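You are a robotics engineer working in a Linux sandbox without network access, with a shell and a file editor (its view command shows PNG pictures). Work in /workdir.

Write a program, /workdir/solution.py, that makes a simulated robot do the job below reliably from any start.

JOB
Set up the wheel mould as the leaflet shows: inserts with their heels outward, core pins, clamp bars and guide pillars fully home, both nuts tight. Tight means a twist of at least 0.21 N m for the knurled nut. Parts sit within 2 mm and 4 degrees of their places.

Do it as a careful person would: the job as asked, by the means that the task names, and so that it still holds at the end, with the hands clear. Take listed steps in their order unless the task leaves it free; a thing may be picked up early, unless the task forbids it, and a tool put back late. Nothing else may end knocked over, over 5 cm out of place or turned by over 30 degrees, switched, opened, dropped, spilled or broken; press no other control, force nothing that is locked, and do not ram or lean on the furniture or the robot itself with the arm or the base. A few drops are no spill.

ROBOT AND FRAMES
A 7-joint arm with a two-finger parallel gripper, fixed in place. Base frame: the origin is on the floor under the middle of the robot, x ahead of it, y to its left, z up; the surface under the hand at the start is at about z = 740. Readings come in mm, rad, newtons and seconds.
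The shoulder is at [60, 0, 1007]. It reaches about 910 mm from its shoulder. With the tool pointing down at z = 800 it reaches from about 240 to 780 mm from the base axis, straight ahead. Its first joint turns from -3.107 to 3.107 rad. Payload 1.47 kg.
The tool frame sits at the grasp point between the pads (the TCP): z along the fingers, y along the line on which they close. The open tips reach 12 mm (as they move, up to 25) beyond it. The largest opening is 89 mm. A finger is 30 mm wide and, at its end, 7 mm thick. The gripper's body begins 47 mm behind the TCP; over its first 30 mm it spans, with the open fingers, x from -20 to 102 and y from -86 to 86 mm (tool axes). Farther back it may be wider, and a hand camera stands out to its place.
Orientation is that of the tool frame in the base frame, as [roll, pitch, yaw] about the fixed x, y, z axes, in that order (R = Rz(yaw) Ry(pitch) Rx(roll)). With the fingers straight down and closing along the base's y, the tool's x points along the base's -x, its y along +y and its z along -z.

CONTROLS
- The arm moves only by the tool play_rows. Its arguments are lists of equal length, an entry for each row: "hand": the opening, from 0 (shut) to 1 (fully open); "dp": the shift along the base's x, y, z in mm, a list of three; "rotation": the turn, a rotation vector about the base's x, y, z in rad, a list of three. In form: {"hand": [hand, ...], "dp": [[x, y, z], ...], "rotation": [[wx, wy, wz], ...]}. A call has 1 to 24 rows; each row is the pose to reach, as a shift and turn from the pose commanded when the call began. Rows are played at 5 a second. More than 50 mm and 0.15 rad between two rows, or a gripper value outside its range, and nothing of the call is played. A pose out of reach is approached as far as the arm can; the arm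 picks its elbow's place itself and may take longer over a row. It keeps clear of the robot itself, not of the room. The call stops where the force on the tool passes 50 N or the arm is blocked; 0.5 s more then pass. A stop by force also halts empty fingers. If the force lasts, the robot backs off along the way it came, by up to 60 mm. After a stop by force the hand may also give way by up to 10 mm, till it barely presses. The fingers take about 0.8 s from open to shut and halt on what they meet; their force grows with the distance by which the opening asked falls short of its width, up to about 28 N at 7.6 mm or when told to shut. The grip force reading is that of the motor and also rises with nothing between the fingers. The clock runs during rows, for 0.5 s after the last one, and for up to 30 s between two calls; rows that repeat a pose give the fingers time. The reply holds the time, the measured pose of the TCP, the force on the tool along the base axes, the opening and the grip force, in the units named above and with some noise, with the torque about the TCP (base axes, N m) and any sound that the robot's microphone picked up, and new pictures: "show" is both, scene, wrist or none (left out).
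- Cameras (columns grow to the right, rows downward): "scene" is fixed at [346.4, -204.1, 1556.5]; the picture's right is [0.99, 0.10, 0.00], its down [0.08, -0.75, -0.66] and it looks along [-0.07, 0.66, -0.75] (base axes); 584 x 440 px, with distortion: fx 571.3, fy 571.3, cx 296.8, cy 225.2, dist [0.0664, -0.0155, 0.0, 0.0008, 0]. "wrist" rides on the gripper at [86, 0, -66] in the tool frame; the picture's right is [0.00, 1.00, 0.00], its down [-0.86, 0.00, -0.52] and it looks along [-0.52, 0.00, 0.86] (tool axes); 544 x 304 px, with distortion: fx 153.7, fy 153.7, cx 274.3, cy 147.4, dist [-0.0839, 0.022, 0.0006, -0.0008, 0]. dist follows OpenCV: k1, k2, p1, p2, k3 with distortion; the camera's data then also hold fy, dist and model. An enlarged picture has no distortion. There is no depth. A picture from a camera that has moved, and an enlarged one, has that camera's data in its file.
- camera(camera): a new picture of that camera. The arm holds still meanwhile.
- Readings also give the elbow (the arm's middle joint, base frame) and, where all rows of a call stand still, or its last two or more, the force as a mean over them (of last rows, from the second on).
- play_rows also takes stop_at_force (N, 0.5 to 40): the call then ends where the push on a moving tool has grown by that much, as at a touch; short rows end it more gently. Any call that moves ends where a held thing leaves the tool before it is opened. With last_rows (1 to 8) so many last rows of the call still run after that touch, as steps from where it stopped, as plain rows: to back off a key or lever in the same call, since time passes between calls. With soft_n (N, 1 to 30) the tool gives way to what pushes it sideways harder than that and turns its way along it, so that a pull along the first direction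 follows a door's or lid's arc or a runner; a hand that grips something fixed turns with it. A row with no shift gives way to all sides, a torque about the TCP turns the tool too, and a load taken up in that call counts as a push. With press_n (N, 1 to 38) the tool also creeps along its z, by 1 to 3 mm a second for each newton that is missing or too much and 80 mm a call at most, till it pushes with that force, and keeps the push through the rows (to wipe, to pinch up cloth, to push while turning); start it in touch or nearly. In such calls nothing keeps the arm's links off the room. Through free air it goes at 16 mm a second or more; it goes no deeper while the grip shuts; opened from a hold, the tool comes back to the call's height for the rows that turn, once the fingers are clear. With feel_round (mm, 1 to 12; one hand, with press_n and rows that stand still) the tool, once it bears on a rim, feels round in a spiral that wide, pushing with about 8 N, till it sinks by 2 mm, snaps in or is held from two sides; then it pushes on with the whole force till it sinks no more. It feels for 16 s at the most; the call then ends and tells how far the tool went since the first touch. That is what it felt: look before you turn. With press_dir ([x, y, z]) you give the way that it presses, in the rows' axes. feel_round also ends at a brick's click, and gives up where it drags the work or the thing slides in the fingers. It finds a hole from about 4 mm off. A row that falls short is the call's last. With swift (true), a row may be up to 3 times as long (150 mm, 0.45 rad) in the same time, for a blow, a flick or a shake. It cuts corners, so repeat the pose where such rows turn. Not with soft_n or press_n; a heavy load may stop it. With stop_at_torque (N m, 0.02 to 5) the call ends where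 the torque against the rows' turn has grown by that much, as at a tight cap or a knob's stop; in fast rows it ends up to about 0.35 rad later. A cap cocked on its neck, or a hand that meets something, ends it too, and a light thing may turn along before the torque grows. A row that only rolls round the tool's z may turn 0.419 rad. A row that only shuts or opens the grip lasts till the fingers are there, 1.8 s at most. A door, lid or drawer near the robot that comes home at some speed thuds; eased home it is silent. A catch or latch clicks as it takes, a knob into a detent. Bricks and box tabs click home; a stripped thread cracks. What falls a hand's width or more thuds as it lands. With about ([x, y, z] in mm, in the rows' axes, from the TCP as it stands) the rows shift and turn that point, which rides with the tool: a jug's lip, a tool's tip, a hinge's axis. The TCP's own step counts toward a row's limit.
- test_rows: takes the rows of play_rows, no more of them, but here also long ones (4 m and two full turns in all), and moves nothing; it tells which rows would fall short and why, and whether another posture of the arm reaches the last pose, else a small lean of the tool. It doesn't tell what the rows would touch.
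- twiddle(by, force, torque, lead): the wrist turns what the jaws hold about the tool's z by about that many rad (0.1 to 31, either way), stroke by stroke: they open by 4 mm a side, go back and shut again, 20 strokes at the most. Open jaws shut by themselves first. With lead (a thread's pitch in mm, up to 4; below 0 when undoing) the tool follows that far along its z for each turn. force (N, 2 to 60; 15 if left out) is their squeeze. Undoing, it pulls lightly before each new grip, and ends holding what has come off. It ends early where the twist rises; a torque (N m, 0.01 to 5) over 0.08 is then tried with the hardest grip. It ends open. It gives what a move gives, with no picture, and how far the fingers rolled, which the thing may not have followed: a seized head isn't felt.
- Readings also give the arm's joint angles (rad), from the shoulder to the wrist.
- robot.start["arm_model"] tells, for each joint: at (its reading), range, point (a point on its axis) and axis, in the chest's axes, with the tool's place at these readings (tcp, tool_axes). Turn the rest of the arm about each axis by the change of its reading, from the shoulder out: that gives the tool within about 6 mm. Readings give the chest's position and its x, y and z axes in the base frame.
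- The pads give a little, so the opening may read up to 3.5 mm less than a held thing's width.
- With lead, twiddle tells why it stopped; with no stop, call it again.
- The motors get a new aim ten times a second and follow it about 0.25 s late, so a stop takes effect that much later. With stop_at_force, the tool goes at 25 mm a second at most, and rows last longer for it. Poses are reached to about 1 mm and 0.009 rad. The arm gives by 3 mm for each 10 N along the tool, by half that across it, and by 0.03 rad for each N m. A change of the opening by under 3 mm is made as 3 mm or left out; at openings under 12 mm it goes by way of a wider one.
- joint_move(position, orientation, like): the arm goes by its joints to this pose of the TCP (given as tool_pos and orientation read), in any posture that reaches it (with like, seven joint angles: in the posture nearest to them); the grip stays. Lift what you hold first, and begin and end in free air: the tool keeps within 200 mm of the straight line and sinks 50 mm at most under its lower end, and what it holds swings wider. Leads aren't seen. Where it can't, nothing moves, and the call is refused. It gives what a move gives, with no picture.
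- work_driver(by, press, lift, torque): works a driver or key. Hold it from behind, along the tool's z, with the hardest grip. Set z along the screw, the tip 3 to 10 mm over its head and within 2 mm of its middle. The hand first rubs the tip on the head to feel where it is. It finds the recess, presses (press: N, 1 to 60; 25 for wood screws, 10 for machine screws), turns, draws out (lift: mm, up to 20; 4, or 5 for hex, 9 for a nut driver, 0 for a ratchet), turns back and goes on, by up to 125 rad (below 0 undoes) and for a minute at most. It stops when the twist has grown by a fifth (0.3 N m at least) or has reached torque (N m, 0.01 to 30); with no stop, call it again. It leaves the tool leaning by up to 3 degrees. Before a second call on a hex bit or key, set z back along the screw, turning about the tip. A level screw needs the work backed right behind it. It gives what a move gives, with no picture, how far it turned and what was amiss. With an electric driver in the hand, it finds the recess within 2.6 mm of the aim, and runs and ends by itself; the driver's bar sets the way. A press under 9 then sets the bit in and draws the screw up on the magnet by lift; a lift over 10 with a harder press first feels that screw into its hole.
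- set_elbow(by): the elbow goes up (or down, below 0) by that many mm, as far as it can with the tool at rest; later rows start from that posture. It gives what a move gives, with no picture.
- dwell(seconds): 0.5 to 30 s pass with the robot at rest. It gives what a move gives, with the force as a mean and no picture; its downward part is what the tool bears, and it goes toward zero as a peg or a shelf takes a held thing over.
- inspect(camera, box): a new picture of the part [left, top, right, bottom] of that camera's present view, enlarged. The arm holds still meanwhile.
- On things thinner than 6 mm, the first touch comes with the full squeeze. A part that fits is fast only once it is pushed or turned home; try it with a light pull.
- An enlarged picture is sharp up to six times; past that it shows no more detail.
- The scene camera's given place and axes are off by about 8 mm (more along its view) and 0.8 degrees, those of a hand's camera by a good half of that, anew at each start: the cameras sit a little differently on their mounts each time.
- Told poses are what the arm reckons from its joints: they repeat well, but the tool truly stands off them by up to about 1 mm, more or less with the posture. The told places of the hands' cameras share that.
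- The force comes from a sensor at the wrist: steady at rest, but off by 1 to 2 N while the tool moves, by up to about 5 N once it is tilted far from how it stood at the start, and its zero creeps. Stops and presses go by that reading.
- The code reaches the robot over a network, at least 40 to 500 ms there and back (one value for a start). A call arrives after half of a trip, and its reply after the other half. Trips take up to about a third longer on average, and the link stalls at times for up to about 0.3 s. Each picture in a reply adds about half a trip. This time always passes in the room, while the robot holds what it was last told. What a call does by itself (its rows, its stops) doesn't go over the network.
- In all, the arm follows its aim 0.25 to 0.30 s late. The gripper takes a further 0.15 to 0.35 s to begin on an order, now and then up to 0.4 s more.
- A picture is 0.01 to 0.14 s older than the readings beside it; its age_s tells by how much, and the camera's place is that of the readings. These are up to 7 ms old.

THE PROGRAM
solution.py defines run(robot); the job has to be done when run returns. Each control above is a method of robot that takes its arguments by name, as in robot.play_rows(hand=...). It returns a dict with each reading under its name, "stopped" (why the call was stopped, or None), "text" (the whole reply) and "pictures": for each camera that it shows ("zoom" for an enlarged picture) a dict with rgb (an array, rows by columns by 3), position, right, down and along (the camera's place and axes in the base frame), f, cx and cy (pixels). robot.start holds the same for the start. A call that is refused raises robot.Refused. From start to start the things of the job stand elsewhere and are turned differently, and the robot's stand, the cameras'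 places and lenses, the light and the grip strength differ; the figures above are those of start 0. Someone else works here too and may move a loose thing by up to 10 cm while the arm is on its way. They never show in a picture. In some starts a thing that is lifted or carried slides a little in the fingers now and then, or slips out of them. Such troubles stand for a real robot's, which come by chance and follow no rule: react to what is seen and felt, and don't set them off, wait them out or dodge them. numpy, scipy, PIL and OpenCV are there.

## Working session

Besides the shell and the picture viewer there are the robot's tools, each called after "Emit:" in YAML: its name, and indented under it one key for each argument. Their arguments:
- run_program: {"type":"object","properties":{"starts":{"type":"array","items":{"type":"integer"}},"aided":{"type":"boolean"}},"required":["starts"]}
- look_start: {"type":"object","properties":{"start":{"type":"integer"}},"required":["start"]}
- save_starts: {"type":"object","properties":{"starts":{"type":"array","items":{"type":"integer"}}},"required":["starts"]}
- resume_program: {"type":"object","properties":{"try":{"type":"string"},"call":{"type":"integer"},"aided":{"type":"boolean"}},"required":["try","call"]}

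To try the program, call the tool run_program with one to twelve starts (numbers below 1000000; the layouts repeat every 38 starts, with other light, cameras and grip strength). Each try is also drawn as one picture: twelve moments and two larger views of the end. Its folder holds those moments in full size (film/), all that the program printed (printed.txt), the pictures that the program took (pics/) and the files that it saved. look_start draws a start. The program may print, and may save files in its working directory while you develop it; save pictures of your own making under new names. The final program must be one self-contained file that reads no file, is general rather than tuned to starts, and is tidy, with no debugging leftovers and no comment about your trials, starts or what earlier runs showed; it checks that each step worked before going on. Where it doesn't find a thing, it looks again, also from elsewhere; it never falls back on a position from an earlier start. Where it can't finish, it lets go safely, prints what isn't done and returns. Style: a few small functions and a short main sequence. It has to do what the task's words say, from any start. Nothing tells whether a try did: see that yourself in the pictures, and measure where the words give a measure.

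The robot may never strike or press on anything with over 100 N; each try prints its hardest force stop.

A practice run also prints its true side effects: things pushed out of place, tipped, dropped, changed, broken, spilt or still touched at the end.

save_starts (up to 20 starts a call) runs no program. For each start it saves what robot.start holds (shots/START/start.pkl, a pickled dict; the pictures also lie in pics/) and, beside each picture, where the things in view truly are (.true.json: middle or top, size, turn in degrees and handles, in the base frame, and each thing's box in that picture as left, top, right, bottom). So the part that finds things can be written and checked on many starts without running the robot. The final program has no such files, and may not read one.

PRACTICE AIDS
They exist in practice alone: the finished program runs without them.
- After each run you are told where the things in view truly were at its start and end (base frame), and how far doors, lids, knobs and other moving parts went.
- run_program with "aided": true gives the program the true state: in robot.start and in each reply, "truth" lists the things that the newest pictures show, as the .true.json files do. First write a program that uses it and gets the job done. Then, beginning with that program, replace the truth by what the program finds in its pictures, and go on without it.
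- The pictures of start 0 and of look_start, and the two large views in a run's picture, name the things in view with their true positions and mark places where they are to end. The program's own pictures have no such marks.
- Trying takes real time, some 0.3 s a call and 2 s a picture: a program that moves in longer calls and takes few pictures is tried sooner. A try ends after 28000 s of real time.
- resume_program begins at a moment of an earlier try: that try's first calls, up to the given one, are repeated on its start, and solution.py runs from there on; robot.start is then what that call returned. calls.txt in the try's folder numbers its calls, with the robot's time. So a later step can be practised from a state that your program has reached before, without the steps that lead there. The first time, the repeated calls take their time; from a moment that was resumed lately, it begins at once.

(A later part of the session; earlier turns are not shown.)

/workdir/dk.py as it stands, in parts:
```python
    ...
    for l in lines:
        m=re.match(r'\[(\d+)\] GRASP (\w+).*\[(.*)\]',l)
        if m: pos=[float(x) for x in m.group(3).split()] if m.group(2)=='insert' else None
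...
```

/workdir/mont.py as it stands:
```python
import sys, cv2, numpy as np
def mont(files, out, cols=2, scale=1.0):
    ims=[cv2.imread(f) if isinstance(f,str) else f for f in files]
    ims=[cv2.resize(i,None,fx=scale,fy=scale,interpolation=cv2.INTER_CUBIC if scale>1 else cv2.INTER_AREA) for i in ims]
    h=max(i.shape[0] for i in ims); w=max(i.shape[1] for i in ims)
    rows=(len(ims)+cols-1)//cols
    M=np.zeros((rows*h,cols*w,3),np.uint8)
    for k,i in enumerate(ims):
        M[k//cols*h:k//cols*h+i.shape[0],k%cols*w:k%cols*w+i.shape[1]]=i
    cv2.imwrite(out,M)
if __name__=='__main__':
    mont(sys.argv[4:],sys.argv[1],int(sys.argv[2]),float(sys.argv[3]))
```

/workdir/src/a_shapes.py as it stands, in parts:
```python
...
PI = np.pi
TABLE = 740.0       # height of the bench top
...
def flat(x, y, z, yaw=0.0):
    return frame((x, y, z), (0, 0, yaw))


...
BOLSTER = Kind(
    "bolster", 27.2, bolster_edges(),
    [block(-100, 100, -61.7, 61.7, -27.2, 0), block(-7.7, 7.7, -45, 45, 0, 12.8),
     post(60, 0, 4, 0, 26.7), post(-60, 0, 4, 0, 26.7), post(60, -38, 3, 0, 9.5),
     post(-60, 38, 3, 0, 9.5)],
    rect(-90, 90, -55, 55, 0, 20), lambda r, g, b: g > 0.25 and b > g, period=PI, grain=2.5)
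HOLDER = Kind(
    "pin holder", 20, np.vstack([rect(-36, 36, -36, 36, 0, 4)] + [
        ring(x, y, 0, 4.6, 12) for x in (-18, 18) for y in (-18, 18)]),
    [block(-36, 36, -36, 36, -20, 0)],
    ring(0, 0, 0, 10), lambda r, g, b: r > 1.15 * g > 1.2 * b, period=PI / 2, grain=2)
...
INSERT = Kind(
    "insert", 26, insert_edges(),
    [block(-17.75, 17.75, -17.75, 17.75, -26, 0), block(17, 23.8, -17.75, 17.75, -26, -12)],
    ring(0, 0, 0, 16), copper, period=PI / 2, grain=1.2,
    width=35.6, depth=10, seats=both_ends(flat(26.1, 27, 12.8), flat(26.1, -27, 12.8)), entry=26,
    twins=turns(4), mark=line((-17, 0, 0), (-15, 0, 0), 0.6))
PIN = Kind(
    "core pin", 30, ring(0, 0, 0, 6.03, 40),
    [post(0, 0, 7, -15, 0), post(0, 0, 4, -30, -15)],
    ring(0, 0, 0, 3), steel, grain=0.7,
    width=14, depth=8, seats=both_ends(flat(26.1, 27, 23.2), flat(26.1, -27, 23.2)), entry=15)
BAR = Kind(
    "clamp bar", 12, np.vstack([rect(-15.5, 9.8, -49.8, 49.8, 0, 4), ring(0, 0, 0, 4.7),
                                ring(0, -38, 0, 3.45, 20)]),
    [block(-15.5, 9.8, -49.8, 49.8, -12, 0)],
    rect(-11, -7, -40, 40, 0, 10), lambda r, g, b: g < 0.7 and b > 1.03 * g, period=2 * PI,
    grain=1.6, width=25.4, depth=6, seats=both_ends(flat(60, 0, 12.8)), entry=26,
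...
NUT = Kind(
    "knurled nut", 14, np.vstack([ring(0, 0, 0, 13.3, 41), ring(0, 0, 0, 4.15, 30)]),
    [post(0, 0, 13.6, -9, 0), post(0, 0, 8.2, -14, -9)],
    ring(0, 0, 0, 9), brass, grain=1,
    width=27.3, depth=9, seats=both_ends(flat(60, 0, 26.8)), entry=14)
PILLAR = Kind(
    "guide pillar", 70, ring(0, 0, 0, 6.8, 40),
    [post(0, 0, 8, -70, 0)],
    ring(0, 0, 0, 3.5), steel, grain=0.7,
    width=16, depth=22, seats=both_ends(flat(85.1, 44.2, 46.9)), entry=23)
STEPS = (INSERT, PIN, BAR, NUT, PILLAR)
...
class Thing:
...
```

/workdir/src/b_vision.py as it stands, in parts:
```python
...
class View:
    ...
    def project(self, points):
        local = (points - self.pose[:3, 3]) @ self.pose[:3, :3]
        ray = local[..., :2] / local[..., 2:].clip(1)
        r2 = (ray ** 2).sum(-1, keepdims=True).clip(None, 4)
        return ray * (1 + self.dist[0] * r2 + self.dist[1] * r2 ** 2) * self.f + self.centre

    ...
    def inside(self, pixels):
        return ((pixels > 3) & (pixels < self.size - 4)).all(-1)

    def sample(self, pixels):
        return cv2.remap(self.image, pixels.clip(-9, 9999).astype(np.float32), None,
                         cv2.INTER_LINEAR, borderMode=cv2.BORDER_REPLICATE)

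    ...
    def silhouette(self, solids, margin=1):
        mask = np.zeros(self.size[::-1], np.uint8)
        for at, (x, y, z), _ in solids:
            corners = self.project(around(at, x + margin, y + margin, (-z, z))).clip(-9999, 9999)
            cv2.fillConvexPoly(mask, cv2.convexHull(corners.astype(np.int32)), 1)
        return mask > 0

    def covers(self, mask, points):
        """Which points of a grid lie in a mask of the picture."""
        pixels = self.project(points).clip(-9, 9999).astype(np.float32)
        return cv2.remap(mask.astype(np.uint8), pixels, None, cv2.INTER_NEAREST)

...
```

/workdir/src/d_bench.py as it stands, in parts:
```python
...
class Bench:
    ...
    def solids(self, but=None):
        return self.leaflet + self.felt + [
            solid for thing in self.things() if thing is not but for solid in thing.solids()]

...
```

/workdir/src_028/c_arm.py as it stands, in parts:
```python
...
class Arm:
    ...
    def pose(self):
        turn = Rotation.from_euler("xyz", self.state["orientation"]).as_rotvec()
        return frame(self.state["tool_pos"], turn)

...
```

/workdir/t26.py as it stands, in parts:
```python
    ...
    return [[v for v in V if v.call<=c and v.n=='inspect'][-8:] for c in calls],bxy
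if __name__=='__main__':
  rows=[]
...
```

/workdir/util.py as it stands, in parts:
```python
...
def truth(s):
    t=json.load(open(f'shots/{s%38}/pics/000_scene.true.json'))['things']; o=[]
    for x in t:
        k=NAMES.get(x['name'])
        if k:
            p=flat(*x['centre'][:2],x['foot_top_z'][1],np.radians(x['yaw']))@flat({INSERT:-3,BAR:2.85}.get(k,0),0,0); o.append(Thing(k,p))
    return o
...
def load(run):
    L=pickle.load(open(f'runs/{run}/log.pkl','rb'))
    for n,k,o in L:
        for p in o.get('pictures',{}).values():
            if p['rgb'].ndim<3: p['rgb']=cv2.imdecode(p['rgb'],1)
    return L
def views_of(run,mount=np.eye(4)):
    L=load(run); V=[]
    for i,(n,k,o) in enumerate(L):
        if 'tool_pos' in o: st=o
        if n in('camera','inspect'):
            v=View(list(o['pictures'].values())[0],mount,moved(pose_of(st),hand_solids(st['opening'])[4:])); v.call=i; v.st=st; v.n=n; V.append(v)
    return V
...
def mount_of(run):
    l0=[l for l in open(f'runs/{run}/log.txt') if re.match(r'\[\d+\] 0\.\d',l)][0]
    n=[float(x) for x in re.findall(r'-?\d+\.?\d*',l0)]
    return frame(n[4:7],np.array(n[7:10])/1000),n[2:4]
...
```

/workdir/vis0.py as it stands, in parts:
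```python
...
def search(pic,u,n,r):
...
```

Emit:
run_program:
  starts: [152,155,156,157,158,159,161,162]

```text
start 152: the program ran to its end; ended at 1282 s after 649 calls; force stops 4, the hardest at 50 N; side effects: none; picture: runs/029_start152/film.png
truly, at the start (base frame, mm): cavity insert middle [216.0, 623.0, 753.0], turned -172.0 degrees; core pin middle [397.0, 193.0, 755.0], turned 119.0 degrees; cavity insert middle [179.0, 508.0, 753.0], turned 107.0 degrees; core pin middle [368.0, 271.0, 755.0], turned -170.0 degrees; cavity insert middle [135.0, 669.0, 753.0], turned -145.0 degrees; core pin middle [462.0, 200.0, 755.0], turned -81.0 degrees; cavity insert middle [59.0, 424.0, 753.0], turned 33.0 degrees; core pin middle [322.0, 164.0, 755.0], turned -140.0 degrees; clamp bar middle [125.0, 385.0, 746.0], turned 141.0 degrees; guide pillar middle [117.0, 471.0, 775.0], turned -82.0 degrees; clamp bar middle [231.0, 280.0, 746.0], turned 133.0 degrees; guide pillar middle [13.0, 466.0, 775.0], turned -10.0 degrees; knurled nut middle [283.0, 212.0, 747.0], turned 117.0 degrees; knurled nut middle [583.0, 283.0, 747.0], turned 136.0 degrees; core pin holder middle [491.0, 301.0, 750.0], turned -45.0 degrees; mould bolster middle [324.0, 422.0, 767.0], turned -45.0 degrees
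truly, at the end (base frame, mm): cavity insert middle [358.0, 416.0, 767.0], turned -45.0 degrees; core pin middle [266.0, 363.0, 747.0], turned -101.0 degrees; cavity insert middle [278.0, 419.0, 767.0], turned 135.0 degrees; core pin middle [280.0, 417.0, 775.0], turned -95.0 degrees; cavity insert middle [320.0, 377.0, 767.0], turned -45.0 degrees; core pin middle [318.0, 379.0, 775.0], turned -6.0 degrees; cavity insert middle [317.0, 457.0, 767.0], turned 135.0 degrees; core pin middle [355.0, 418.0, 775.0], turned -65.0 degrees; clamp bar middle [125.0, 385.0, 746.0], turned 141.0 degrees; guide pillar middle [117.0, 471.0, 775.0], turned -82.0 degrees; clamp bar middle [231.0, 280.0, 746.0], turned 133.0 degrees; guide pillar middle [13.0, 466.0, 775.0], turned -10.0 degrees; knurled nut middle [283.0, 212.0, 747.0], turned 117.0 degrees; knurled nut middle [583.0, 283.0, 747.0], turned 136.0 degrees; mould bolster middle [324.0, 422.0, 767.0], turned -45.0 degrees; core pin holder middle [491.0, 301.0, 750.0], turned -45.0 degrees
Stopped, as the arm fell short of its aim. Not fitted: 1 x core pin, 2 x clamp bar, 2 x knurled nut, 2 x guide pillar
real 1862 calls 650

start 155: the program ran to its end; ended at 1885 s after 871 calls; force stops 0; side effects: none; picture: runs/029_start155/film.png
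truly, at the start (base frame, mm): cavity insert middle [315.0, 377.0, 753.0], turned 75.0 degrees; core pin middle [427.0, -176.0, 755.0], turned 177.0 degrees; cavity insert middle [436.0, 224.0, 753.0], turned 39.0 degrees; core pin middle [599.0, 178.0, 755.0], turned 43.0 degrees; cavity insert middle [556.0, 299.0, 753.0], turned -13.0 degrees; core pin middle [361.0, -45.0, 755.0], turned -179.0 degrees; cavity insert middle [297.0, 231.0, 753.0], turned 34.0 degrees; core pin middle [607.0, -73.0, 755.0], turned -116.0 degrees; clamp bar middle [333.0, -124.0, 746.0], turned 72.0 degrees; guide pillar middle [263.0, 172.0, 775.0], turned -88.0 degrees; clamp bar middle [318.0, 100.0, 746.0], turned -118.0 degrees; guide pillar middle [411.0, 298.0, 775.0], turned -89.0 degrees; knurled nut middle [373.0, 16.0, 747.0], turned 145.0 degrees; knurled nut middle [418.0, -101.0, 747.0], turned 79.0 degrees; red tape gun middle [358.0, 584.0, 769.0], turned -70.0 degrees; shipping label middle [525.0, 555.0, 815.0], turned -90.0 degrees
truly, at the end (base frame, mm): cavity insert middle [497.0, 99.0, 767.0], turned 90.0 degrees; core pin middle [443.0, 44.0, 775.0], turned 138.0 degrees; cavity insert middle [443.0, 41.0, 767.0], turned -90.0 degrees; core pin middle [528.0, -2.0, 783.0], turned 53.0 degrees; cavity insert middle [497.0, 41.0, 767.0], turned -90.0 degrees; core pin middle [497.0, 96.0, 775.0], turned 151.0 degrees; cavity insert middle [443.0, 99.0, 767.0], turned 90.0 degrees; core pin middle [497.0, 44.0, 775.0], turned 4.0 degrees; clamp bar middle [333.0, -124.0, 746.0], turned 72.0 degrees; guide pillar middle [263.0, 172.0, 775.0], turned -88.0 degrees; clamp bar middle [318.0, 100.0, 746.0], turned -118.0 degrees; guide pillar middle [411.0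, 298.0, 775.0], turned -89.0 degrees; knurled nut middle [373.0, 16.0, 747.0], turned 145.0 degrees; knurled nut middle [418.0, -101.0, 747.0], turned 79.0 degrees; shipping label middle [525.0, 555.0, 815.0], turned -90.0 degrees; red tape gun middle [358.0, 584.0, 769.0], turned -70.0 degrees
Stopped, as no core pin is to be seen. Not fitted: 1 x core pin, 2 x clamp bar, 2 x knurled nut, 2 x guide pillar
real 2365 calls 872

start 156: the program ran to its end; ended at 1944 s after 900 calls; force stops 0; side effects: none; picture: runs/029_start156/film.png
truly, at the start (base frame, mm): cavity insert middle [227.0, 393.0, 753.0], turned -21.0 degrees; core pin middle [428.0, 308.0, 755.0], turned -156.0 degrees; cavity insert middle [-11.0, 575.0, 753.0], turned -8.0 degrees; core pin middle [435.0, 483.0, 755.0], turned -131.0 degrees; cavity insert middle [249.0, 782.0, 753.0], turned 33.0 degrees; core pin middle [470.0, 314.0, 755.0], turned -105.0 degrees; cavity insert middle [130.0, 464.0, 753.0], turned -27.0 degrees; core pin middle [402.0, 375.0, 755.0], turned 158.0 degrees; clamp bar middle [91.0, 701.0, 746.0], turned -160.0 degrees; guide pillar middle [102.0, 581.0, 775.0], turned -59.0 degrees; clamp bar middle [334.0, 322.0, 746.0], turned -42.0 degrees; guide pillar middle [124.0, 543.0, 775.0], turned -36.0 degrees; knurled nut middle [362.0, 222.0, 747.0], turned -117.0 degrees; knurled nut middle [567.0, 386.0, 747.0], turned -47.0 degrees; mould bolster middle [288.0, 529.0, 767.0], turned -45.0 degrees; core pin holder middle [456.0, 407.0, 750.0], turned -45.0 degrees
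truly, at the end (base frame, mm): cavity insert middle [243.0, 525.0, 767.0], turned 135.0 degrees; core pin middle [342.0, 479.0, 783.0], turned 151.0 degrees; cavity insert middle [322.0, 522.0, 767.0], turned -45.0 degrees; core pin middle [320.0, 524.0, 775.0], turned -56.0 degrees; cavity insert middle [281.0, 563.0, 767.0], turned 135.0 degrees; core pin middle [245.0, 523.0, 775.0], turned -120.0 degrees; cavity insert middle [284.0, 484.0, 767.0], turned -45.0 degrees; core pin middle [282.0, 486.0, 775.0], turned -127.0 degrees; clamp bar middle [91.0, 701.0, 746.0], turned -160.0 degrees; guide pillar middle [102.0, 581.0, 775.0], turned -59.0 degrees; clamp bar middle [334.0, 322.0, 746.0], turned -42.0 degrees; guide pillar middle [124.0, 543.0, 775.0], turned -36.0 degrees; knurled nut middle [362.0, 222.0, 747.0], turned -117.0 degrees; knurled nut middle [567.0, 386.0, 747.0], turned -47.0 degrees; shipping label middle [-22.0, 905.0, 815.0], turned -45.0 degrees; red tape gun middle [-161.0, 808.0, 769.0], turned -25.0 degrees
Stopped, as no core pin is to be seen. Not fitted: 1 x core pin, 2 x clamp bar, 2 x knurled nut, 2 x guide pillar
real 2416 calls 901

start 157: the program ran to its end; ended at 1398 s after 715 calls; force stops 0; side effects: none; picture: runs/029_start157/film.png
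truly, at the start (base frame, mm): cavity insert middle [268.0, 293.0, 753.0], turned 27.0 degrees; core pin middle [583.0, 205.0, 755.0], turned 35.0 degrees; cavity insert middle [235.0, 521.0, 753.0], turned 25.0 degrees; core pin middle [405.0, 239.0, 755.0], turned -146.0 degrees; cavity insert middle [202.0, 377.0, 753.0], turned -113.0 degrees; core pin middle [666.0, 303.0, 755.0], turned -138.0 degrees; cavity insert middle [110.0, 546.0, 753.0], turned 101.0 degrees; core pin middle [265.0, 180.0, 755.0], turned -65.0 degrees; clamp bar middle [219.0, 252.0, 746.0], turned -140.0 degrees; guide pillar middle [122.0, 322.0, 775.0], turned -58.0 degrees; clamp bar middle [493.0, 155.0, 746.0], turned -101.0 degrees; guide pillar middle [221.0, 431.0, 775.0], turned -41.0 degrees; knurled nut middle [374.0, 164.0, 747.0], turned 23.0 degrees; knurled nut middle [696.0, 340.0, 747.0], turned -127.0 degrees; mould bolster middle [359.0, 387.0, 767.0], turned -45.0 degrees; mould leaflet middle [490.0, 594.0, 873.0], turned -50.0 degrees
truly, at the end (base frame, mm): cavity insert middle [352.0, 421.0, 767.0], turned 135.0 degrees; core pin middle [354.0, 419.0, 775.0], turned 20.0 degrees; cavity insert middle [393.0, 380.0, 767.0], turned -45.0 degrees; core pin middle [353.0, 345.0, 775.0], turned 107.0 degrees; cavity insert middle [355.0, 342.0, 767.0], turned -45.0 degrees; core pin middle [290.0, 452.0, 783.0], turned -112.0 degrees; cavity insert middle [314.0, 383.0, 767.0], turned 135.0 degrees; core pin middle [316.0, 381.0, 775.0], turned -109.0 degrees; clamp bar middle [219.0, 252.0, 746.0], turned -140.0 degrees; guide pillar middle [122.0, 322.0, 775.0], turned -58.0 degrees; clamp bar middle [493.0, 155.0, 746.0], turned -101.0 degrees; guide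 pillar middle [221.0, 431.0, 775.0], turned -41.0 degrees; knurled nut middle [374.0, 164.0, 747.0], turned 23.0 degrees; knurled nut middle [696.0, 340.0, 747.0], turned -127.0 degrees; shipping label middle [49.0, 764.0, 815.0], turned -45.0 degrees; red tape gun middle [-90.0, 666.0, 769.0], turned -25.0 degrees
Stopped, as no core pin is to be seen. Not fitted: 1 x core pin, 2 x clamp bar, 2 x knurled nut, 2 x guide pillar
real 2064 calls 716

start 158: the program ran to its end; ended at 1613 s after 681 calls; force stops 0; side effects: none; picture: runs/029_start158/film.png
truly, at the start (base frame, mm): cavity insert middle [218.0, 557.0, 753.0], turned 127.0 degrees; core pin middle [553.0, 340.0, 755.0], turned -122.0 degrees; cavity insert middle [30.0, 464.0, 753.0], turned 121.0 degrees; core pin middle [430.0, 118.0, 755.0], turned -174.0 degrees; cavity insert middle [318.0, 549.0, 753.0], turned -53.0 degrees; core pin middle [589.0, 170.0, 755.0], turned 143.0 degrees; cavity insert middle [94.0, 387.0, 753.0], turned 170.0 degrees; core pin middle [586.0, 386.0, 755.0], turned -151.0 degrees; clamp bar middle [405.0, 247.0, 746.0], turned 131.0 degrees; guide pillar middle [203.0, 356.0, 775.0], turned -17.0 degrees; clamp bar middle [309.0, 185.0, 746.0], turned -1.0 degrees; guide pillar middle [204.0, 453.0, 775.0], turned -54.0 degrees; knurled nut middle [225.0, 260.0, 747.0], turned -102.0 degrees; knurled nut middle [492.0, 174.0, 747.0], turned 79.0 degrees; mould bolster middle [359.0, 387.0, 767.0], turned -45.0 degrees; mould leaflet middle [495.0, 650.0, 873.0], turned -52.0 degrees
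truly, at the end (base frame, mm): cavity insert middle [352.0, 422.0, 767.0], turned 135.0 degrees; core pin middle [391.0, 383.0, 775.0], turned -47.0 degrees; cavity insert middle [314.0, 383.0, 767.0], turned 135.0 degrees; core pin middle [522.0, 205.0, 747.0], turned 28.0 degrees; cavity insert middle [354.0, 342.0, 767.0], turned -45.0 degrees; core pin middle [316.0, 381.0, 775.0], turned 129.0 degrees; cavity insert middle [393.0, 381.0, 767.0], turned -45.0 degrees; core pin middle [354.0, 419.0, 775.0], turned -75.0 degrees; clamp bar middle [405.0, 247.0, 746.0], turned 131.0 degrees; guide pillar middle [203.0, 356.0, 775.0], turned -17.0 degrees; clamp bar middle [309.0, 185.0, 746.0], turned -1.0 degrees; guide pillar middle [204.0, 453.0, 775.0], turned -54.0 degrees; knurled nut middle [225.0, 260.0, 747.0], turned -102.0 degrees; knurled nut middle [492.0, 172.0, 747.0], turned 77.0 degrees; red tape gun middle [-90.0, 666.0, 769.0], turned -25.0 degrees; shipping label middle [49.0, 764.0, 815.0], turned -45.0 degrees
Stopped, as no way was found to fit the core pin. Not fitted: 1 x core pin, 2 x clamp bar, 2 x knurled nut, 2 x guide pillar
real 1930 calls 682

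start 159: the program ran to its end; ended at 2766 s after 1442 calls; force stops 0; side effects: none; picture: runs/029_start159/film.png
truly, at the start (base frame, mm): cavity insert middle [374.0, 557.0, 753.0], turned 56.0 degrees; core pin middle [568.0, 130.0, 755.0], turned 127.0 degrees; cavity insert middle [298.0, 437.0, 753.0], turned -154.0 degrees; core pin middle [673.0, 222.0, 755.0], turned 99.0 degrees; cavity insert middle [389.0, 386.0, 753.0], turned -138.0 degrees; core pin middle [767.0, 101.0, 755.0], turned -140.0 degrees; cavity insert middle [232.0, 373.0, 753.0], turned 56.0 degrees; core pin middle [696.0, 60.0, 755.0], turned -106.0 degrees; clamp bar middle [286.0, 262.0, 746.0], turned 28.0 degrees; guide pillar middle [360.0, 177.0, 775.0], turned -77.0 degrees; clamp bar middle [529.0, 85.0, 746.0], turned 17.0 degrees; guide pillar middle [298.0, 329.0, 775.0], turned -35.0 degrees; knurled nut middle [470.0, 143.0, 747.0], turned 35.0 degrees; knurled nut middle [399.0, 250.0, 747.0], turned 96.0 degrees; mould bolster middle [536.0, 281.0, 767.0], turned -45.0 degrees; core pin holder middle [704.0, 159.0, 750.0], turned -45.0 degrees
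truly, at the end (base frame, mm): cavity insert middle [570.0, 275.0, 767.0], turned -45.0 degrees; core pin middle [568.0, 277.0, 775.0], turned 65.0 degrees; cavity insert middle [529.0, 316.0, 767.0], turned 135.0 degrees; core pin middle [493.0, 275.0, 775.0], turned 145.0 degrees; cavity insert middle [491.0, 277.0, 767.0], turned 135.0 degrees; core pin middle [530.0, 238.0, 775.0], turned 176.0 degrees; cavity insert middle [532.0, 236.0, 767.0], turned -45.0 degrees; core pin middle [531.0, 314.0, 775.0], turned -120.0 degrees; clamp bar middle [571.0, 235.0, 774.0], turned -45.0 degrees; guide pillar middle [360.0, 177.0, 775.0], turned -77.0 degrees; clamp bar middle [490.0, 317.0, 774.0], turned 136.0 degrees; guide pillar middle [298.0, 329.0, 775.0], turned -35.0 degrees; knurled nut middle [535.0, 211.0, 787.0], turned 41.0 degrees; knurled nut middle [488.0, 318.0, 787.0], turned 31.0 degrees; shipping label middle [226.0, 658.0, 815.0], turned -45.0 degrees; red tape gun middle [87.0, 560.0, 769.0], turned -25.0 degrees
Stopped, as no knurled nut is to be seen. Not fitted: 1 x knurled nut, 2 x guide pillar
real 2670 calls 1443

start 161: the program ran to its end; ended at 2925 s after 1202 calls; force stops 0; side effects: none; picture: runs/029_start161/film.png
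truly, at the start (base frame, mm): cavity insert middle [148.0, 707.0, 753.0], turned -55.0 degrees; core pin middle [430.0, 221.0, 755.0], turned -164.0 degrees; cavity insert middle [-16.0, 485.0, 753.0], turned 118.0 degrees; core pin middle [408.0, 377.0, 755.0], turned -28.0 degrees; cavity insert middle [47.0, 606.0, 753.0], turned 0.0 degrees; core pin middle [332.0, 564.0, 755.0], turned 114.0 degrees; cavity insert middle [210.0, 627.0, 753.0], turned 169.0 degrees; core pin middle [170.0, 397.0, 755.0], turned 108.0 degrees; clamp bar middle [132.0, 335.0, 746.0], turned -128.0 degrees; guide pillar middle [32.0, 444.0, 775.0], turned -68.0 degrees; clamp bar middle [293.0, 200.0, 746.0], turned 100.0 degrees; guide pillar middle [90.0, 535.0, 775.0], turned -46.0 degrees; knurled nut middle [339.0, 288.0, 747.0], turned 33.0 degrees; knurled nut middle [384.0, 263.0, 747.0], turned 53.0 degrees; core pin holder middle [456.0, 336.0, 750.0], turned -45.0 degrees; mould bolster middle [288.0, 458.0, 767.0], turned -45.0 degrees
truly, at the end (base frame, mm): cavity insert middle [281.0, 492.0, 767.0], turned 135.0 degrees; core pin middle [245.0, 452.0, 775.0], turned -180.0 degrees; cavity insert middle [243.0, 454.0, 767.0], turned 135.0 degrees; core pin middle [282.0, 415.0, 775.0], turned 44.0 degrees; cavity insert middle [322.0, 451.0, 767.0], turned -45.0 degrees; core pin middle [284.0, 490.0, 775.0], turned 40.0 degrees; cavity insert middle [284.0, 413.0, 767.0], turned -45.0 degrees; core pin middle [320.0, 453.0, 775.0], turned -153.0 degrees; clamp bar middle [324.0, 412.0, 774.0], turned -45.0 degrees; guide pillar middle [192.0, 482.0, 779.0], turned -143.0 degrees; clamp bar middle [242.0, 493.0, 774.0], turned 135.0 degrees; guide pillar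 middle [374.0, 424.0, 779.0], turned -158.0 degrees; knurled nut middle [325.0, 410.0, 787.0], turned -34.0 degrees; knurled nut middle [240.0, 495.0, 787.0], turned -115.0 degrees; mould bolster middle [288.0, 458.0, 767.0], turned -45.0 degrees; core pin holder middle [456.0, 336.0, 750.0], turned -45.0 degrees
The wheel mould is set up.
real 2540 calls 1203

start 162: the program ran to its end; ended at 2178 s after 1043 calls; force stops 0; side effects: none; picture: runs/029_start162/film.png
truly, at the start (base frame, mm): cavity insert middle [420.0, 238.0, 753.0], turned 104.0 degrees; core pin middle [726.0, 184.0, 755.0], turned 153.0 degrees; cavity insert middle [439.0, 111.0, 753.0], turned -54.0 degrees; core pin middle [677.0, 44.0, 755.0], turned 120.0 degrees; cavity insert middle [744.0, 74.0, 753.0], turned -85.0 degrees; core pin middle [728.0, -8.0, 755.0], turned 61.0 degrees; cavity insert middle [537.0, 476.0, 753.0], turned 61.0 degrees; core pin middle [554.0, -29.0, 755.0], turned 67.0 degrees; clamp bar middle [520.0, 221.0, 746.0], turned 7.0 degrees; guide pillar middle [598.0, 395.0, 775.0], turned -122.0 degrees; clamp bar middle [461.0, 33.0, 746.0], turned 65.0 degrees; guide pillar middle [426.0, 385.0, 775.0], turned -85.0 degrees; knurled nut middle [751.0, 232.0, 747.0], turned 17.0 degrees; knurled nut middle [530.0, -102.0, 747.0], turned -127.0 degrees
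truly, at the end (base frame, mm): cavity insert middle [593.0, 199.0, 767.0], turned 90.0 degrees; core pin middle [646.0, 196.0, 775.0], turned -146.0 degrees; cavity insert middle [647.0, 199.0, 767.0], turned 90.0 degrees; core pin middle [669.0, 8.0, 755.0], turned -145.0 degrees; cavity insert middle [593.0, 141.0, 767.0], turned -90.0 degrees; core pin middle [647.0, 144.0, 775.0], turned 151.0 degrees; cavity insert middle [647.0, 141.0, 767.0], turned -90.0 degrees; core pin middle [593.0, 196.0, 775.0], turned 36.0 degrees; clamp bar middle [520.0, 221.0, 746.0], turned 7.0 degrees; guide pillar middle [598.0, 395.0, 775.0], turned -122.0 degrees; clamp bar middle [461.0, 33.0, 746.0], turned 65.0 degrees; guide pillar middle [426.0, 385.0, 775.0], turned -85.0 degrees; knurled nut middle [751.0, 232.0, 747.0], turned 17.0 degrees; knurled nut middle [530.0, -102.0, 747.0], turned -127.0 degrees; core pin holder middle [669.0, -37.0, 750.0], turned -90.0 degrees; mould bolster middle [628.0, 170.0, 767.0], turned -90.0 degrees
Stopped, as the fingers met something beside the upturned core pin. Not fitted: 1 x core pin, 2 x clamp bar, 2 x knurled nut, 2 x guide pillar
real 3013 calls 1044
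```

```bash
cd /workdir; for s in 152 155 156 157; do echo == $s; grep -E "TROUBLE|stray|straddle|STOP" runs/029_start$s/log.txt | grep -v "no core pin is" | cut -c1-150 | head -14; done
```

```text
== 152
[86] STOP play_rows stopped in row 4: it sank and bears again, or is held from two sides; the commanded pose is now the measured one
[146] STOP play_rows stopped in row 4: it sank and bears again, or is held from two sides; the commanded pose is now the measured one
[218] TROUBLE DROP core pin on mould [310.87 362.02]
[223] TROUBLE deliberate drop 60.3
[337] STOP play_rows stopped in row 3: the force on the tool passed its limit at 50 N (the readings are from after the stop); the commanded pose is no
[337] TROUBLE the arm was stopped in row 3: the force on the tool passed its limit at 50 N (the readings are from after the stop) 27.6
[366] TROUBLE the arm fell short of its aim 29.3
[398] TROUBLE the arm fell short of its aim 28.8
[429] TROUBLE the arm fell short of its aim 28.4
[458] TROUBLE the arm fell short of its aim 28.4
[490] STOP play_rows stopped in row 3: the force on the tool passed its limit at 50 N (the readings are from after the stop); the commanded pose is no
[490] TROUBLE the arm was stopped in row 3: the force on the tool passed its limit at 50 N (the readings are from after the stop) 27.6
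[521] STOP play_rows stopped in row 3: the force on the tool passed its limit at 50 N (the readings are from after the stop); the commanded pose is no
[521] TROUBLE the arm was stopped in row 3: the force on the tool passed its limit at 50 N (the readings are from after the stop) 28.0
== 155
[85] STOP play_rows stopped in row 4: it sank and bears again, or is held from two sides; the commanded pose is now the measured one
[117] STOP play_rows stopped in row 4: it sank and bears again, or is held from two sides; the commanded pose is now the measured one
[214] TROUBLE DROP core pin on mould [527.54  -2.39]
[218] TROUBLE deliberate drop 60.0
[253] TROUBLE DROP core pin on clamp bar [338.44  74.56]
[257] TROUBLE deliberate drop 59.6
[335] TROUBLE the core pin is not where it was 20.8
[382] stray 70 [343.01  46.9  750.33] [340.13  34.47 743.  ] [346.13  58.47 764.  ]
[388] straddle [349.01  57.29 778.68] 23.07 778.1 0.0
[414] TROUBLE the core pin is not where it was 20.8
[467] stray 54 [343.49  46.54 751.28] [339.83  31.87 743.  ] [345.83  55.87 767.  ]
[473] straddle [343.49  46.54 781.68] 22.79 781.1 0.0
[595] TROUBLE the core pin is not where it was 21.2
[643] stray 50 [536.22  -2.24 748.4 ] [534.96 -12.8  743.  ] [540.96   5.2  758.  ]
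== 156
[71] TROUBLE DROP insert on mould [224.32 585.24]
[75] TROUBLE deliberate drop 59.5
[141] stray 893 [230.06 568.46 782.39] [201.9  549.48 770.  ] [249.9  594.48 812.  ]
[146] straddle [218.47 565.35 793.68] 47.07 818.2 0.0
[199] STOP play_rows stopped in row 4: it sank and bears again, or is held from two sides; the commanded pose is now the measured one
[281] TROUBLE no insert is to be seen 42.9
[326] stray 925 [231.63 566.54 783.03] [204.96 543.48 770.  ] [249.96 597.48 815.  ]
[331] straddle [221.24 572.54 793.68] 59.13 794.4 41.9
[430] TROUBLE DROP core pin on knurled nut [374.23 220.53]
[436] TROUBLE deliberate drop 60.5
[586] TROUBLE DROP core pin on mould [341.95 477.9 ]
[590] TROUBLE deliberate drop 60.2
[638] stray 7 [345.82 472.51 770.86] [342.82 471.66 770.  ] [348.82 474.66 773.  ]
[662] TROUBLE the core pin is out of reach 89.0
== 157
[161] TROUBLE the fingers missed the insert 42.5
[244] TROUBLE DROP core pin on mould [289.66 451.03]
[250] TROUBLE deliberate drop 60.3
[284] TROUBLE DROP core pin on mould [381.98 417.1 ]
[288] TROUBLE deliberate drop 59.9
[344] TROUBLE the core pin is not where it was 20.4
[391] STOP play_rows stopped in row 4: it sank and bears again, or is held from two sides; the commanded pose is now the measured one
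[396] TROUBLE the core pin is out of reach 20.7
[420] TROUBLE the core pin is not where it was 21.1
[474] stray 10 [410.86 433.09 744.8 ] [406.66 430.99 743.  ] [415.66 433.99 749.  ]
[566] TROUBLE the upturned core pin is not where it was 20.7
[593] TROUBLE the core pin is not where it was 20.4
[643] stray 2 [297.26 443.45 770.  ] [295.76 443.45 770.  ] [298.76 443.45 770.  ]
[667] TROUBLE the core pin is not where it was 21.1
```

```bash
cd /workdir && for s in 158 159 161 162; do echo == $s; grep -E "TROUBLE|stray|straddle|STOP" runs/029_start$s/log.txt | grep -v -E "no .* is to be|twiddle" | cut -c1-150 | head -24; done
```

```text
== 158
[214] TROUBLE DROP core pin on pin holder [527.8  286.69]
[220] TROUBLE deliberate drop 59.6
[353] TROUBLE the fingers missed the fallen core pin 28.0
[432] TROUBLE DROP core pin on pin holder [502.57 269.58]
[436] TROUBLE deliberate drop 59.9
[466] TROUBLE the fingers met something beside the fallen core pin 28.3
[496] TROUBLE the fingers met something beside the fallen core pin 27.7
[527] TROUBLE the fingers met something beside the fallen core pin 28.0
[561] TROUBLE the fingers met something beside the fallen core pin 27.7
[593] TROUBLE the fingers met something beside the fallen core pin 27.7
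[624] TROUBLE the fingers met something beside the fallen core pin 28.0
[658] TROUBLE the fingers met something beside the fallen core pin 28.0
== 159
[86] TROUBLE DROP insert on mould [584.11 236.27]
[90] TROUBLE deliberate drop 60.0
[174] STOP play_rows stopped in row 4: it sank and bears again, or is held from two sides; the commanded pose is now the measured one
[195] TROUBLE the bolster is not where it was 36.1
[242] TROUBLE the bolster is not where it was 36.1
[297] TROUBLE the bolster is not where it was 36.1
[457] TROUBLE DROP core pin on mould [517.89 202.15]
[461] TROUBLE deliberate drop 59.7
[540] STOP play_rows stopped in row 4: it sank and bears again, or is held from two sides; the commanded pose is now the measured one
[640] TROUBLE DROP core pin on knurled nut [458.45 136.97]
[644] TROUBLE deliberate drop 60.0
[845] TROUBLE DROP knurled nut on mould [535.04 212.21]
[849] TROUBLE deliberate drop 60.0
[912] stray 0
[943] STOP play_rows stopped in row 4: it sank and bears again, or is held from two sides; the commanded pose is now the measured one
[996] stray 2 [415.61 248.96 743.  ] [415.61 247.46 743.  ] [415.61 250.46 743.  ]
[1054] stray 2 [415.42 249.17 743.  ] [415.42 247.67 743.  ] [415.42 250.67 743.  ]
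[1116] stray 2 [415.4 248.7 743. ] [415.4 247.2 743. ] [415.4 250.2 743. ]
[1164] stray 5 [414.76 250.29 744.2 ] [414.76 247.29 743.  ] [414.76 253.29 746.  ]
[1215] stray 5 [499.41 298.81 773.6 ] [499.41 298.21 770.  ] [499.41 301.21 779.  ]
[1275] stray 4 [415.48 250.31 744.5 ] [415.48 247.31 743.  ] [415.48 253.31 746.  ]
[1325] stray 3 [502.1  298.34 817.  ] [500.1  298.34 815.  ] [503.1  298.34 818.  ]
[1384] stray 3 [415.28 247.16 743.  ] [415.28 244.16 743.  ] [415.28 250.16 743.  ]
[1441] stray 6 [414.55 248.74 743.5 ] [414.55 241.74 743.  ] [414.55 253.74 746.  ]
== 161
[87] STOP play_rows stopped in row 4: it sank and bears again, or is held from two sides; the commanded pose is now the measured one
[235] TROUBLE DROP core pin on mould [187.82 464.5 ]
[239] TROUBLE deliberate drop 60.3
[357] STOP play_rows stopped in row 3: the held thing left the tool; the commanded pose is now the measured one
[357] TROUBLE the arm was stopped in row 3: the held thing left the tool 0.0
[391] STOP play_rows stopped in row 5: the held thing left the tool; the commanded pose is now the measured one
[391] TROUBLE the arm was stopped in row 5: the held thing left the tool 0.0
[449] TROUBLE DROP core pin on mould [299.4  366.75]
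[453] TROUBLE deliberate drop 59.6
[474] TROUBLE the core pin is out of reach 88.8
[527] stray 29 [308.13 360.72 772.59] [302.02 355.14 770.  ] [314.02 367.14 779.  ]
[533] straddle [309.68 354.93 793.68] 25.59 793.6 13.7
[625] TROUBLE DROP clamp bar on clamp bar [135.61 332.97]
[629] TROUBLE deliberate drop 60.3
[684] stray 1661 [133.72 307.47 759.21] [105.78 274.41 743.  ] [156.78 340.41 797.  ]
[689] straddle [133.72 319.47 778.68] 54.13 779.1 25.5
[750] STOP play_rows stopped in row 4: it sank and bears again, or is held from two sides; the commanded pose is now the measured one
[818] TROUBLE DROP knurled nut on pin holder [475.27 303.87]
[822] TROUBLE deliberate drop 59.9
[886] TROUBLE the knurled nut is not where it was 34.0
[966] TROUBLE DROP guide pillar on mould [230.97 444.5 ]
[970] TROUBLE deliberate drop 59.9
[1023] stray 783 [200.58 402.24 750.53] [172.46 364.48 743.  ] [226.46 436.48 773.  ]
[1028] straddle [197.58 397.04 766.68] 43.15 766.5 15.9
== 162
[74] TROUBLE DROP insert on core pin [677.42  50.87]
[78] TROUBLE deliberate drop 59.7
[141] STOP play_rows stopped in row 5: the held thing left the tool; the commanded pose is now the measured one
[141] TROUBLE the arm was stopped in row 5: the held thing left the tool 0.0
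[202] STOP play_rows stopped in row 4: the held thing left the tool; the commanded pose is now the measured one
[202] TROUBLE the arm was stopped in row 4: the held thing left the tool 0.0
[264] TROUBLE the fingers met something beside the tumbled insert 33.3
[307] TROUBLE the fingers met something beside the tumbled insert 33.3
[337] TROUBLE the fingers met something beside the tumbled insert 33.7
[369] TROUBLE the fingers met something beside the tumbled insert 33.7
[406] TROUBLE the fingers met something beside the tumbled insert 33.7
[438] TROUBLE the fingers met something beside the tumbled insert 33.7
[470] TROUBLE the fingers met something beside the tumbled insert 33.7
[681] TROUBLE the fingers met something beside the upturned core pin 20.8
[711] TROUBLE the fingers met something beside the upturned core pin 20.8
[743] TROUBLE the fingers met something beside the upturned core pin 21.1
[785] TROUBLE the fingers met something beside the upturned core pin 21.1
[815] TROUBLE the fingers met something beside the upturned core pin 20.8
[845] TROUBLE the fingers met something beside the upturned core pin 20.5
[880] TROUBLE the fingers met something beside the upturned core pin 21.4
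[912] TROUBLE the fingers met something beside the upturned core pin 20.8
[942] TROUBLE the fingers met something beside the upturned core pin 20.5
[982] TROUBLE the fingers met something beside the upturned core pin 20.8
[1012] TROUBLE the fingers met something beside the upturned core pin 21.4
```

```bash
cd /workdir && cat crops.py; grep -E "GRASP|sight" runs/029_start152/log.txt | tail -12 | cut -c1-150;  grep -E "GRASP|sight" runs/029_start158/log.txt | tail -9 | cut -c1-150; grep -E "GRASP|sight" runs/029_start162/log.txt | sed -n '/tumbled/p;/upturned/p' | head -14 | cut -c1-150
```

```text
from util import *
run=sys.argv[1]; p=np.array(eval(sys.argv[2]),float); a,b=int(sys.argv[3]),int(sys.argv[4]); m,_=mount_of(run); V=views_of(run,m); cr=[]
for w in [v for v in V if v.n=='inspect' and a<v.call<b]:
    u=w.project(p)
    if w.inside(u) and w.sees(p[None])[0]:
        s=w.f/norm(w.pose[:3,3]-p); r=int(32*s)
        im=cv2.copyMakeBorder(w.rgb[...,::-1],r,r,r,r,cv2.BORDER_CONSTANT); x,y=u.astype(int)
        c=cv2.resize(im[y:y+2*r,x:x+2*r],(200,200),interpolation=cv2.INTER_CUBIC); cv2.putText(c,f'{w.call} {s:.1f}',(2,14),0,.5,(0,0,255)); cr.append(c)
cr=cr[:12]; cr+=[cr[0]*0]*(-len(cr)%6)
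cv2.imwrite('v/a.png',np.vstack([np.hstack(cr[i:i+6]) for i in range(0,len(cr),6)]))
[485] sight 0.8 [-0.88 -0.42] -0.09
[486] GRASP fallen core pin -16.16 False [266.07 362.34] -1.32 0.61 -13.5
[516] sight 0.84 [-1.14 -0.05] -0.06
[517] GRASP fallen core pin -16.16 False [265.84 362.35] -1.31 0.61 -13.5
[544] sight 0.8 [-0.88 -0.3 ] -0.05
[545] GRASP fallen core pin -16.15 False [265.89 362.37] -1.3 0.61 -13.5
[576] sight 0.8 [-0.88 -1.16] -0.14
[577] GRASP fallen core pin -16.16 False [265.74 362.06] -1.33 0.61 -13.5
[609] sight 0.8 [ 0.55 -0.93] -0.04
[610] GRASP fallen core pin -16.15 False [266.23 362.06] -1.31 0.61 -13.5
[641] sight 0.84 [-1.85 -0.16] -0.07
[642] GRASP fallen core pin -16.16 False [266.27 362.11] -1.32 0.61 -13.5
[522] GRASP fallen core pin -11.55 False [521.28 204.52] 1.67 0.61 -8.72
[555] sight 0.83 [ 0.23 -0.34] 0.03
[556] GRASP fallen core pin -11.56 False [521.55 204.22] 1.67 0.61 -8.72
[587] sight 0.83 [ 0.78 -0.  ] 0.07
[588] GRASP fallen core pin -11.56 False [521.17 204.82] 1.68 0.61 -8.72
[618] sight 0.86 [ 1.91 -2.08] -0.04
[619] GRASP fallen core pin -11.55 False [521.92 204.13] 1.66 0.61 -8.72
[652] sight 0.83 [ 0.04 -0.04] 0.02
[653] GRASP fallen core pin -11.56 False [521.47 204.46] 1.67 0.61 -8.72
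[258] GRASP tumbled insert -14.0 False [697.42  99.03] 1.34 0.0 -1.33
[301] GRASP tumbled insert -14.15 False [697.28  99.24] 1.34 0.0 -1.48
[331] GRASP tumbled insert -14.15 False [697.24  99.16] 1.34 0.0 -1.48
[363] GRASP tumbled insert -14.15 False [697.36  99.17] 1.34 0.0 -1.48
[400] GRASP tumbled insert -14.15 False [697.43  99.05] 1.34 0.0 -1.48
[432] GRASP tumbled insert -14.15 False [697.39  99.19] 1.34 0.0 -1.48
[464] GRASP tumbled insert -14.15 False [697.27  99.25] 1.34 0.0 -1.48
[497] GRASP tumbled insert -14.15 False [697.47  99.11] 1.34 0.0 -1.48
[518] GRASP tumbled insert 17.37 False [470.73 119.9 ] 1.26 0.61 14.14
[675] GRASP upturned core pin -10.65 False [669.72   8.78] 1.56 0.0 -7.87
[705] GRASP upturned core pin -10.74 False [669.66   8.66] 1.56 0.0 -7.96
[737] GRASP upturned core pin -10.39 False [669.64   8.77] 1.56 0.0 -7.61
[779] GRASP upturned core pin -10.55 False [669.67   8.75] 1.56 0.0 -7.77
[809] GRASP upturned core pin -10.49 False [669.59   8.59] 1.56 0.0 -7.71
```

```bash
cd /workdir && cat > cr2.py <<'E'
# crops of the first zoom pictures after given calls that show a point
from util import *
rows=[]
for a in sys.argv[1:]:
    run,p,c=a.split(':'); p=np.array(eval(p),float); V=[v for v in views_of(run,mount_of(run)[0]) if v.n=='inspect' and v.call>=int(c) and v.inside(v.project(p))][:5]; row=[]
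    for v in V:
        u=v.project(p); r=55*v.f/norm(p-v.pose[:3,3]); M=np.array([[110/r,0,110-110/r*u[0]],[0,110/r,110-110/r*u[1]]])
        im=cv2.warpAffine(v.rgb[...,::-1].copy(),M,(220,220),flags=cv2.INTER_CUBIC); cv2.putText(im,str(v.call),(2,12),0,.4,(0,0,255)); row.append(im)
    rows.append(np.hstack(row+[np.zeros((220,220,3),np.uint8)]*(5-len(row))))
cv2.imwrite('v/a.png',np.vstack(rows))
E
OMP_NUM_THREADS=1 python3 cr2.py 029_start152:266,363,747:325 029_start158:522,205,747:455 029_start162:669,8,755:668 029_start156:342,479,783:615
```

```text
(no output)
```

View /workdir/v/a.png

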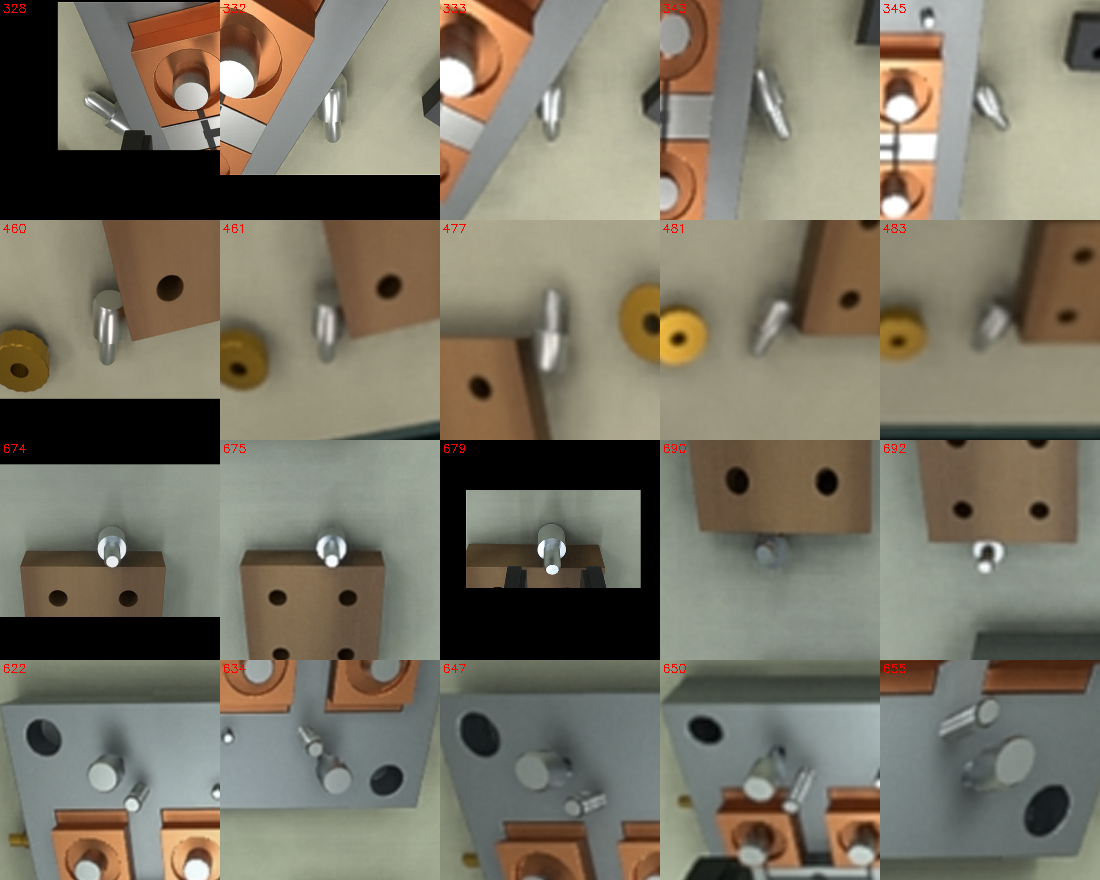

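```bash
cd /workdir && cat > t30.py <<'E'
from util import *
def case(run,kind,p,which=-1):
    m,bxy=mount_of(run); V=[v for v in views_of(run,m) if v.n=='inspect']; T=open(f'runs/{run}/log.txt').read()
    c=[int(x) for x in re.findall(r'\[(\d+)\] stray',T)]; c=c[which] if which<100 else which
    now=[v for v in V if v.call<=c][-8:]
    g=int(re.search(r'\[(\d+)\] GRASP '+kind.name,T).group(1))
    bef=[v for v in V if v.call<=g][-10:-2]
    assert max(norm(a.pose[:3,3]-b.pose[:3,3]) for a,b in zip(now,bef))<8,[norm(a.pose[:3,3]-b.pose[:3,3]) for a,b in zip(now,bef)]
    s=int(run.split('start')[1]); tj=json.load(open(f'shots/{s%38}/pics/000_scene.true.json'))['things']
    yaw=[np.radians(x['yaw']) for x in tj if x['name']=='mould bolster'] or [-PI/2]
    home=flat(*bxy,TABLE+27.2,yaw[0]); home=home if home[:2,1]@home[:2,3]>0 else home@flat(0,0,0,PI)
    tr=truth(s); i=STEPS.index(kind)
    seated={(n,int(j)) for cc,n,j in re.findall(r'\[(\d+)\] SEATED ([a-z ]+) (\d)',T) if int(cc)<c}
    S=[Thing(k,home@k.seats[j]) for k in STEPS for j in range(len(k.seats)) if (k.name,j) in seated]
    known=[Thing(BOLSTER,home)]+S+[t for t in tr if t.kind is HOLDER or STEPS.index(t.kind)>i]
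    cg=[t for t in S+tr if t.kind is kind]
    for v in now+bef: v.st=None
    return dict(run=run,p=np.array(p,float),bef=bef,now=now,known=[x for t in known for x in t.solids()],cg=[x for t in cg for x in t.solids()],home=home)
if __name__=='__main__':
  C=[case('029_start155',PIN,(528,-2,783)),case('029_start156',PIN,(342,479,783)),case('029_start157',PIN,(290,452,783)),case('029_start159',NUT,(535,211,787)),
     case('029_start161',PIN,(308,361,768),527),case('029_start161',BAR,(134,307,759),684),case('029_start161',PILLAR,(200,402,750),1023),case('029_start156',INSERT,(231,566,783),326)]
  for c in C:
    for k in('bef','now'):
        for v in c[k]: v.image=None
  pickle.dump(C,open('v/C.pkl','wb'))
E
cat > t31.py <<'E'
from util import *
C=pickle.load(open('v/C.pkl','rb'))
for c in C:
    for v in c['bef']+c['now']: v.image=cv2.GaussianBlur(v.rgb.astype(np.float32),(0,0),0.7)
if __name__=='__main__':
  rows=[]
  for c in C[:5]:
    row=[[],[]]; p=c['p']
    for a,v in zip(c['bef'],c['now']):
        if not v.inside(v.project(p)): continue
        g=np.stack(np.meshgrid(np.arange(-40,40,.8),np.arange(40,-40,-.8),[0]),-1)[:,:,0]+p
        A,B=a.sample(a.project(g)),v.sample(v.project(g))
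        G=np.log((B+15)/(A+15)); G-=np.median(np.log((v.image+15)/(a.image+15)).reshape(-1,3),axis=0)
        d=np.repeat((abs(G).max(-1)*1000).clip(0,255)[...,None],3,2); d[v.covers(v.silhouette(c['cg']+v.blind,2),g)>0,0]=255
        row[0].append(B[...,::-1]); row[1].append(d)
    rows.append(np.hstack([np.hstack((r+[r[0]*0]*5)[:5]) for r in row]))
  cv2.imwrite('v/a.png',np.vstack(rows).astype(np.uint8))
E
export OMP_NUM_THREADS=1; python3 t30.py && python3 t31.py
```

```text
(no output)
```

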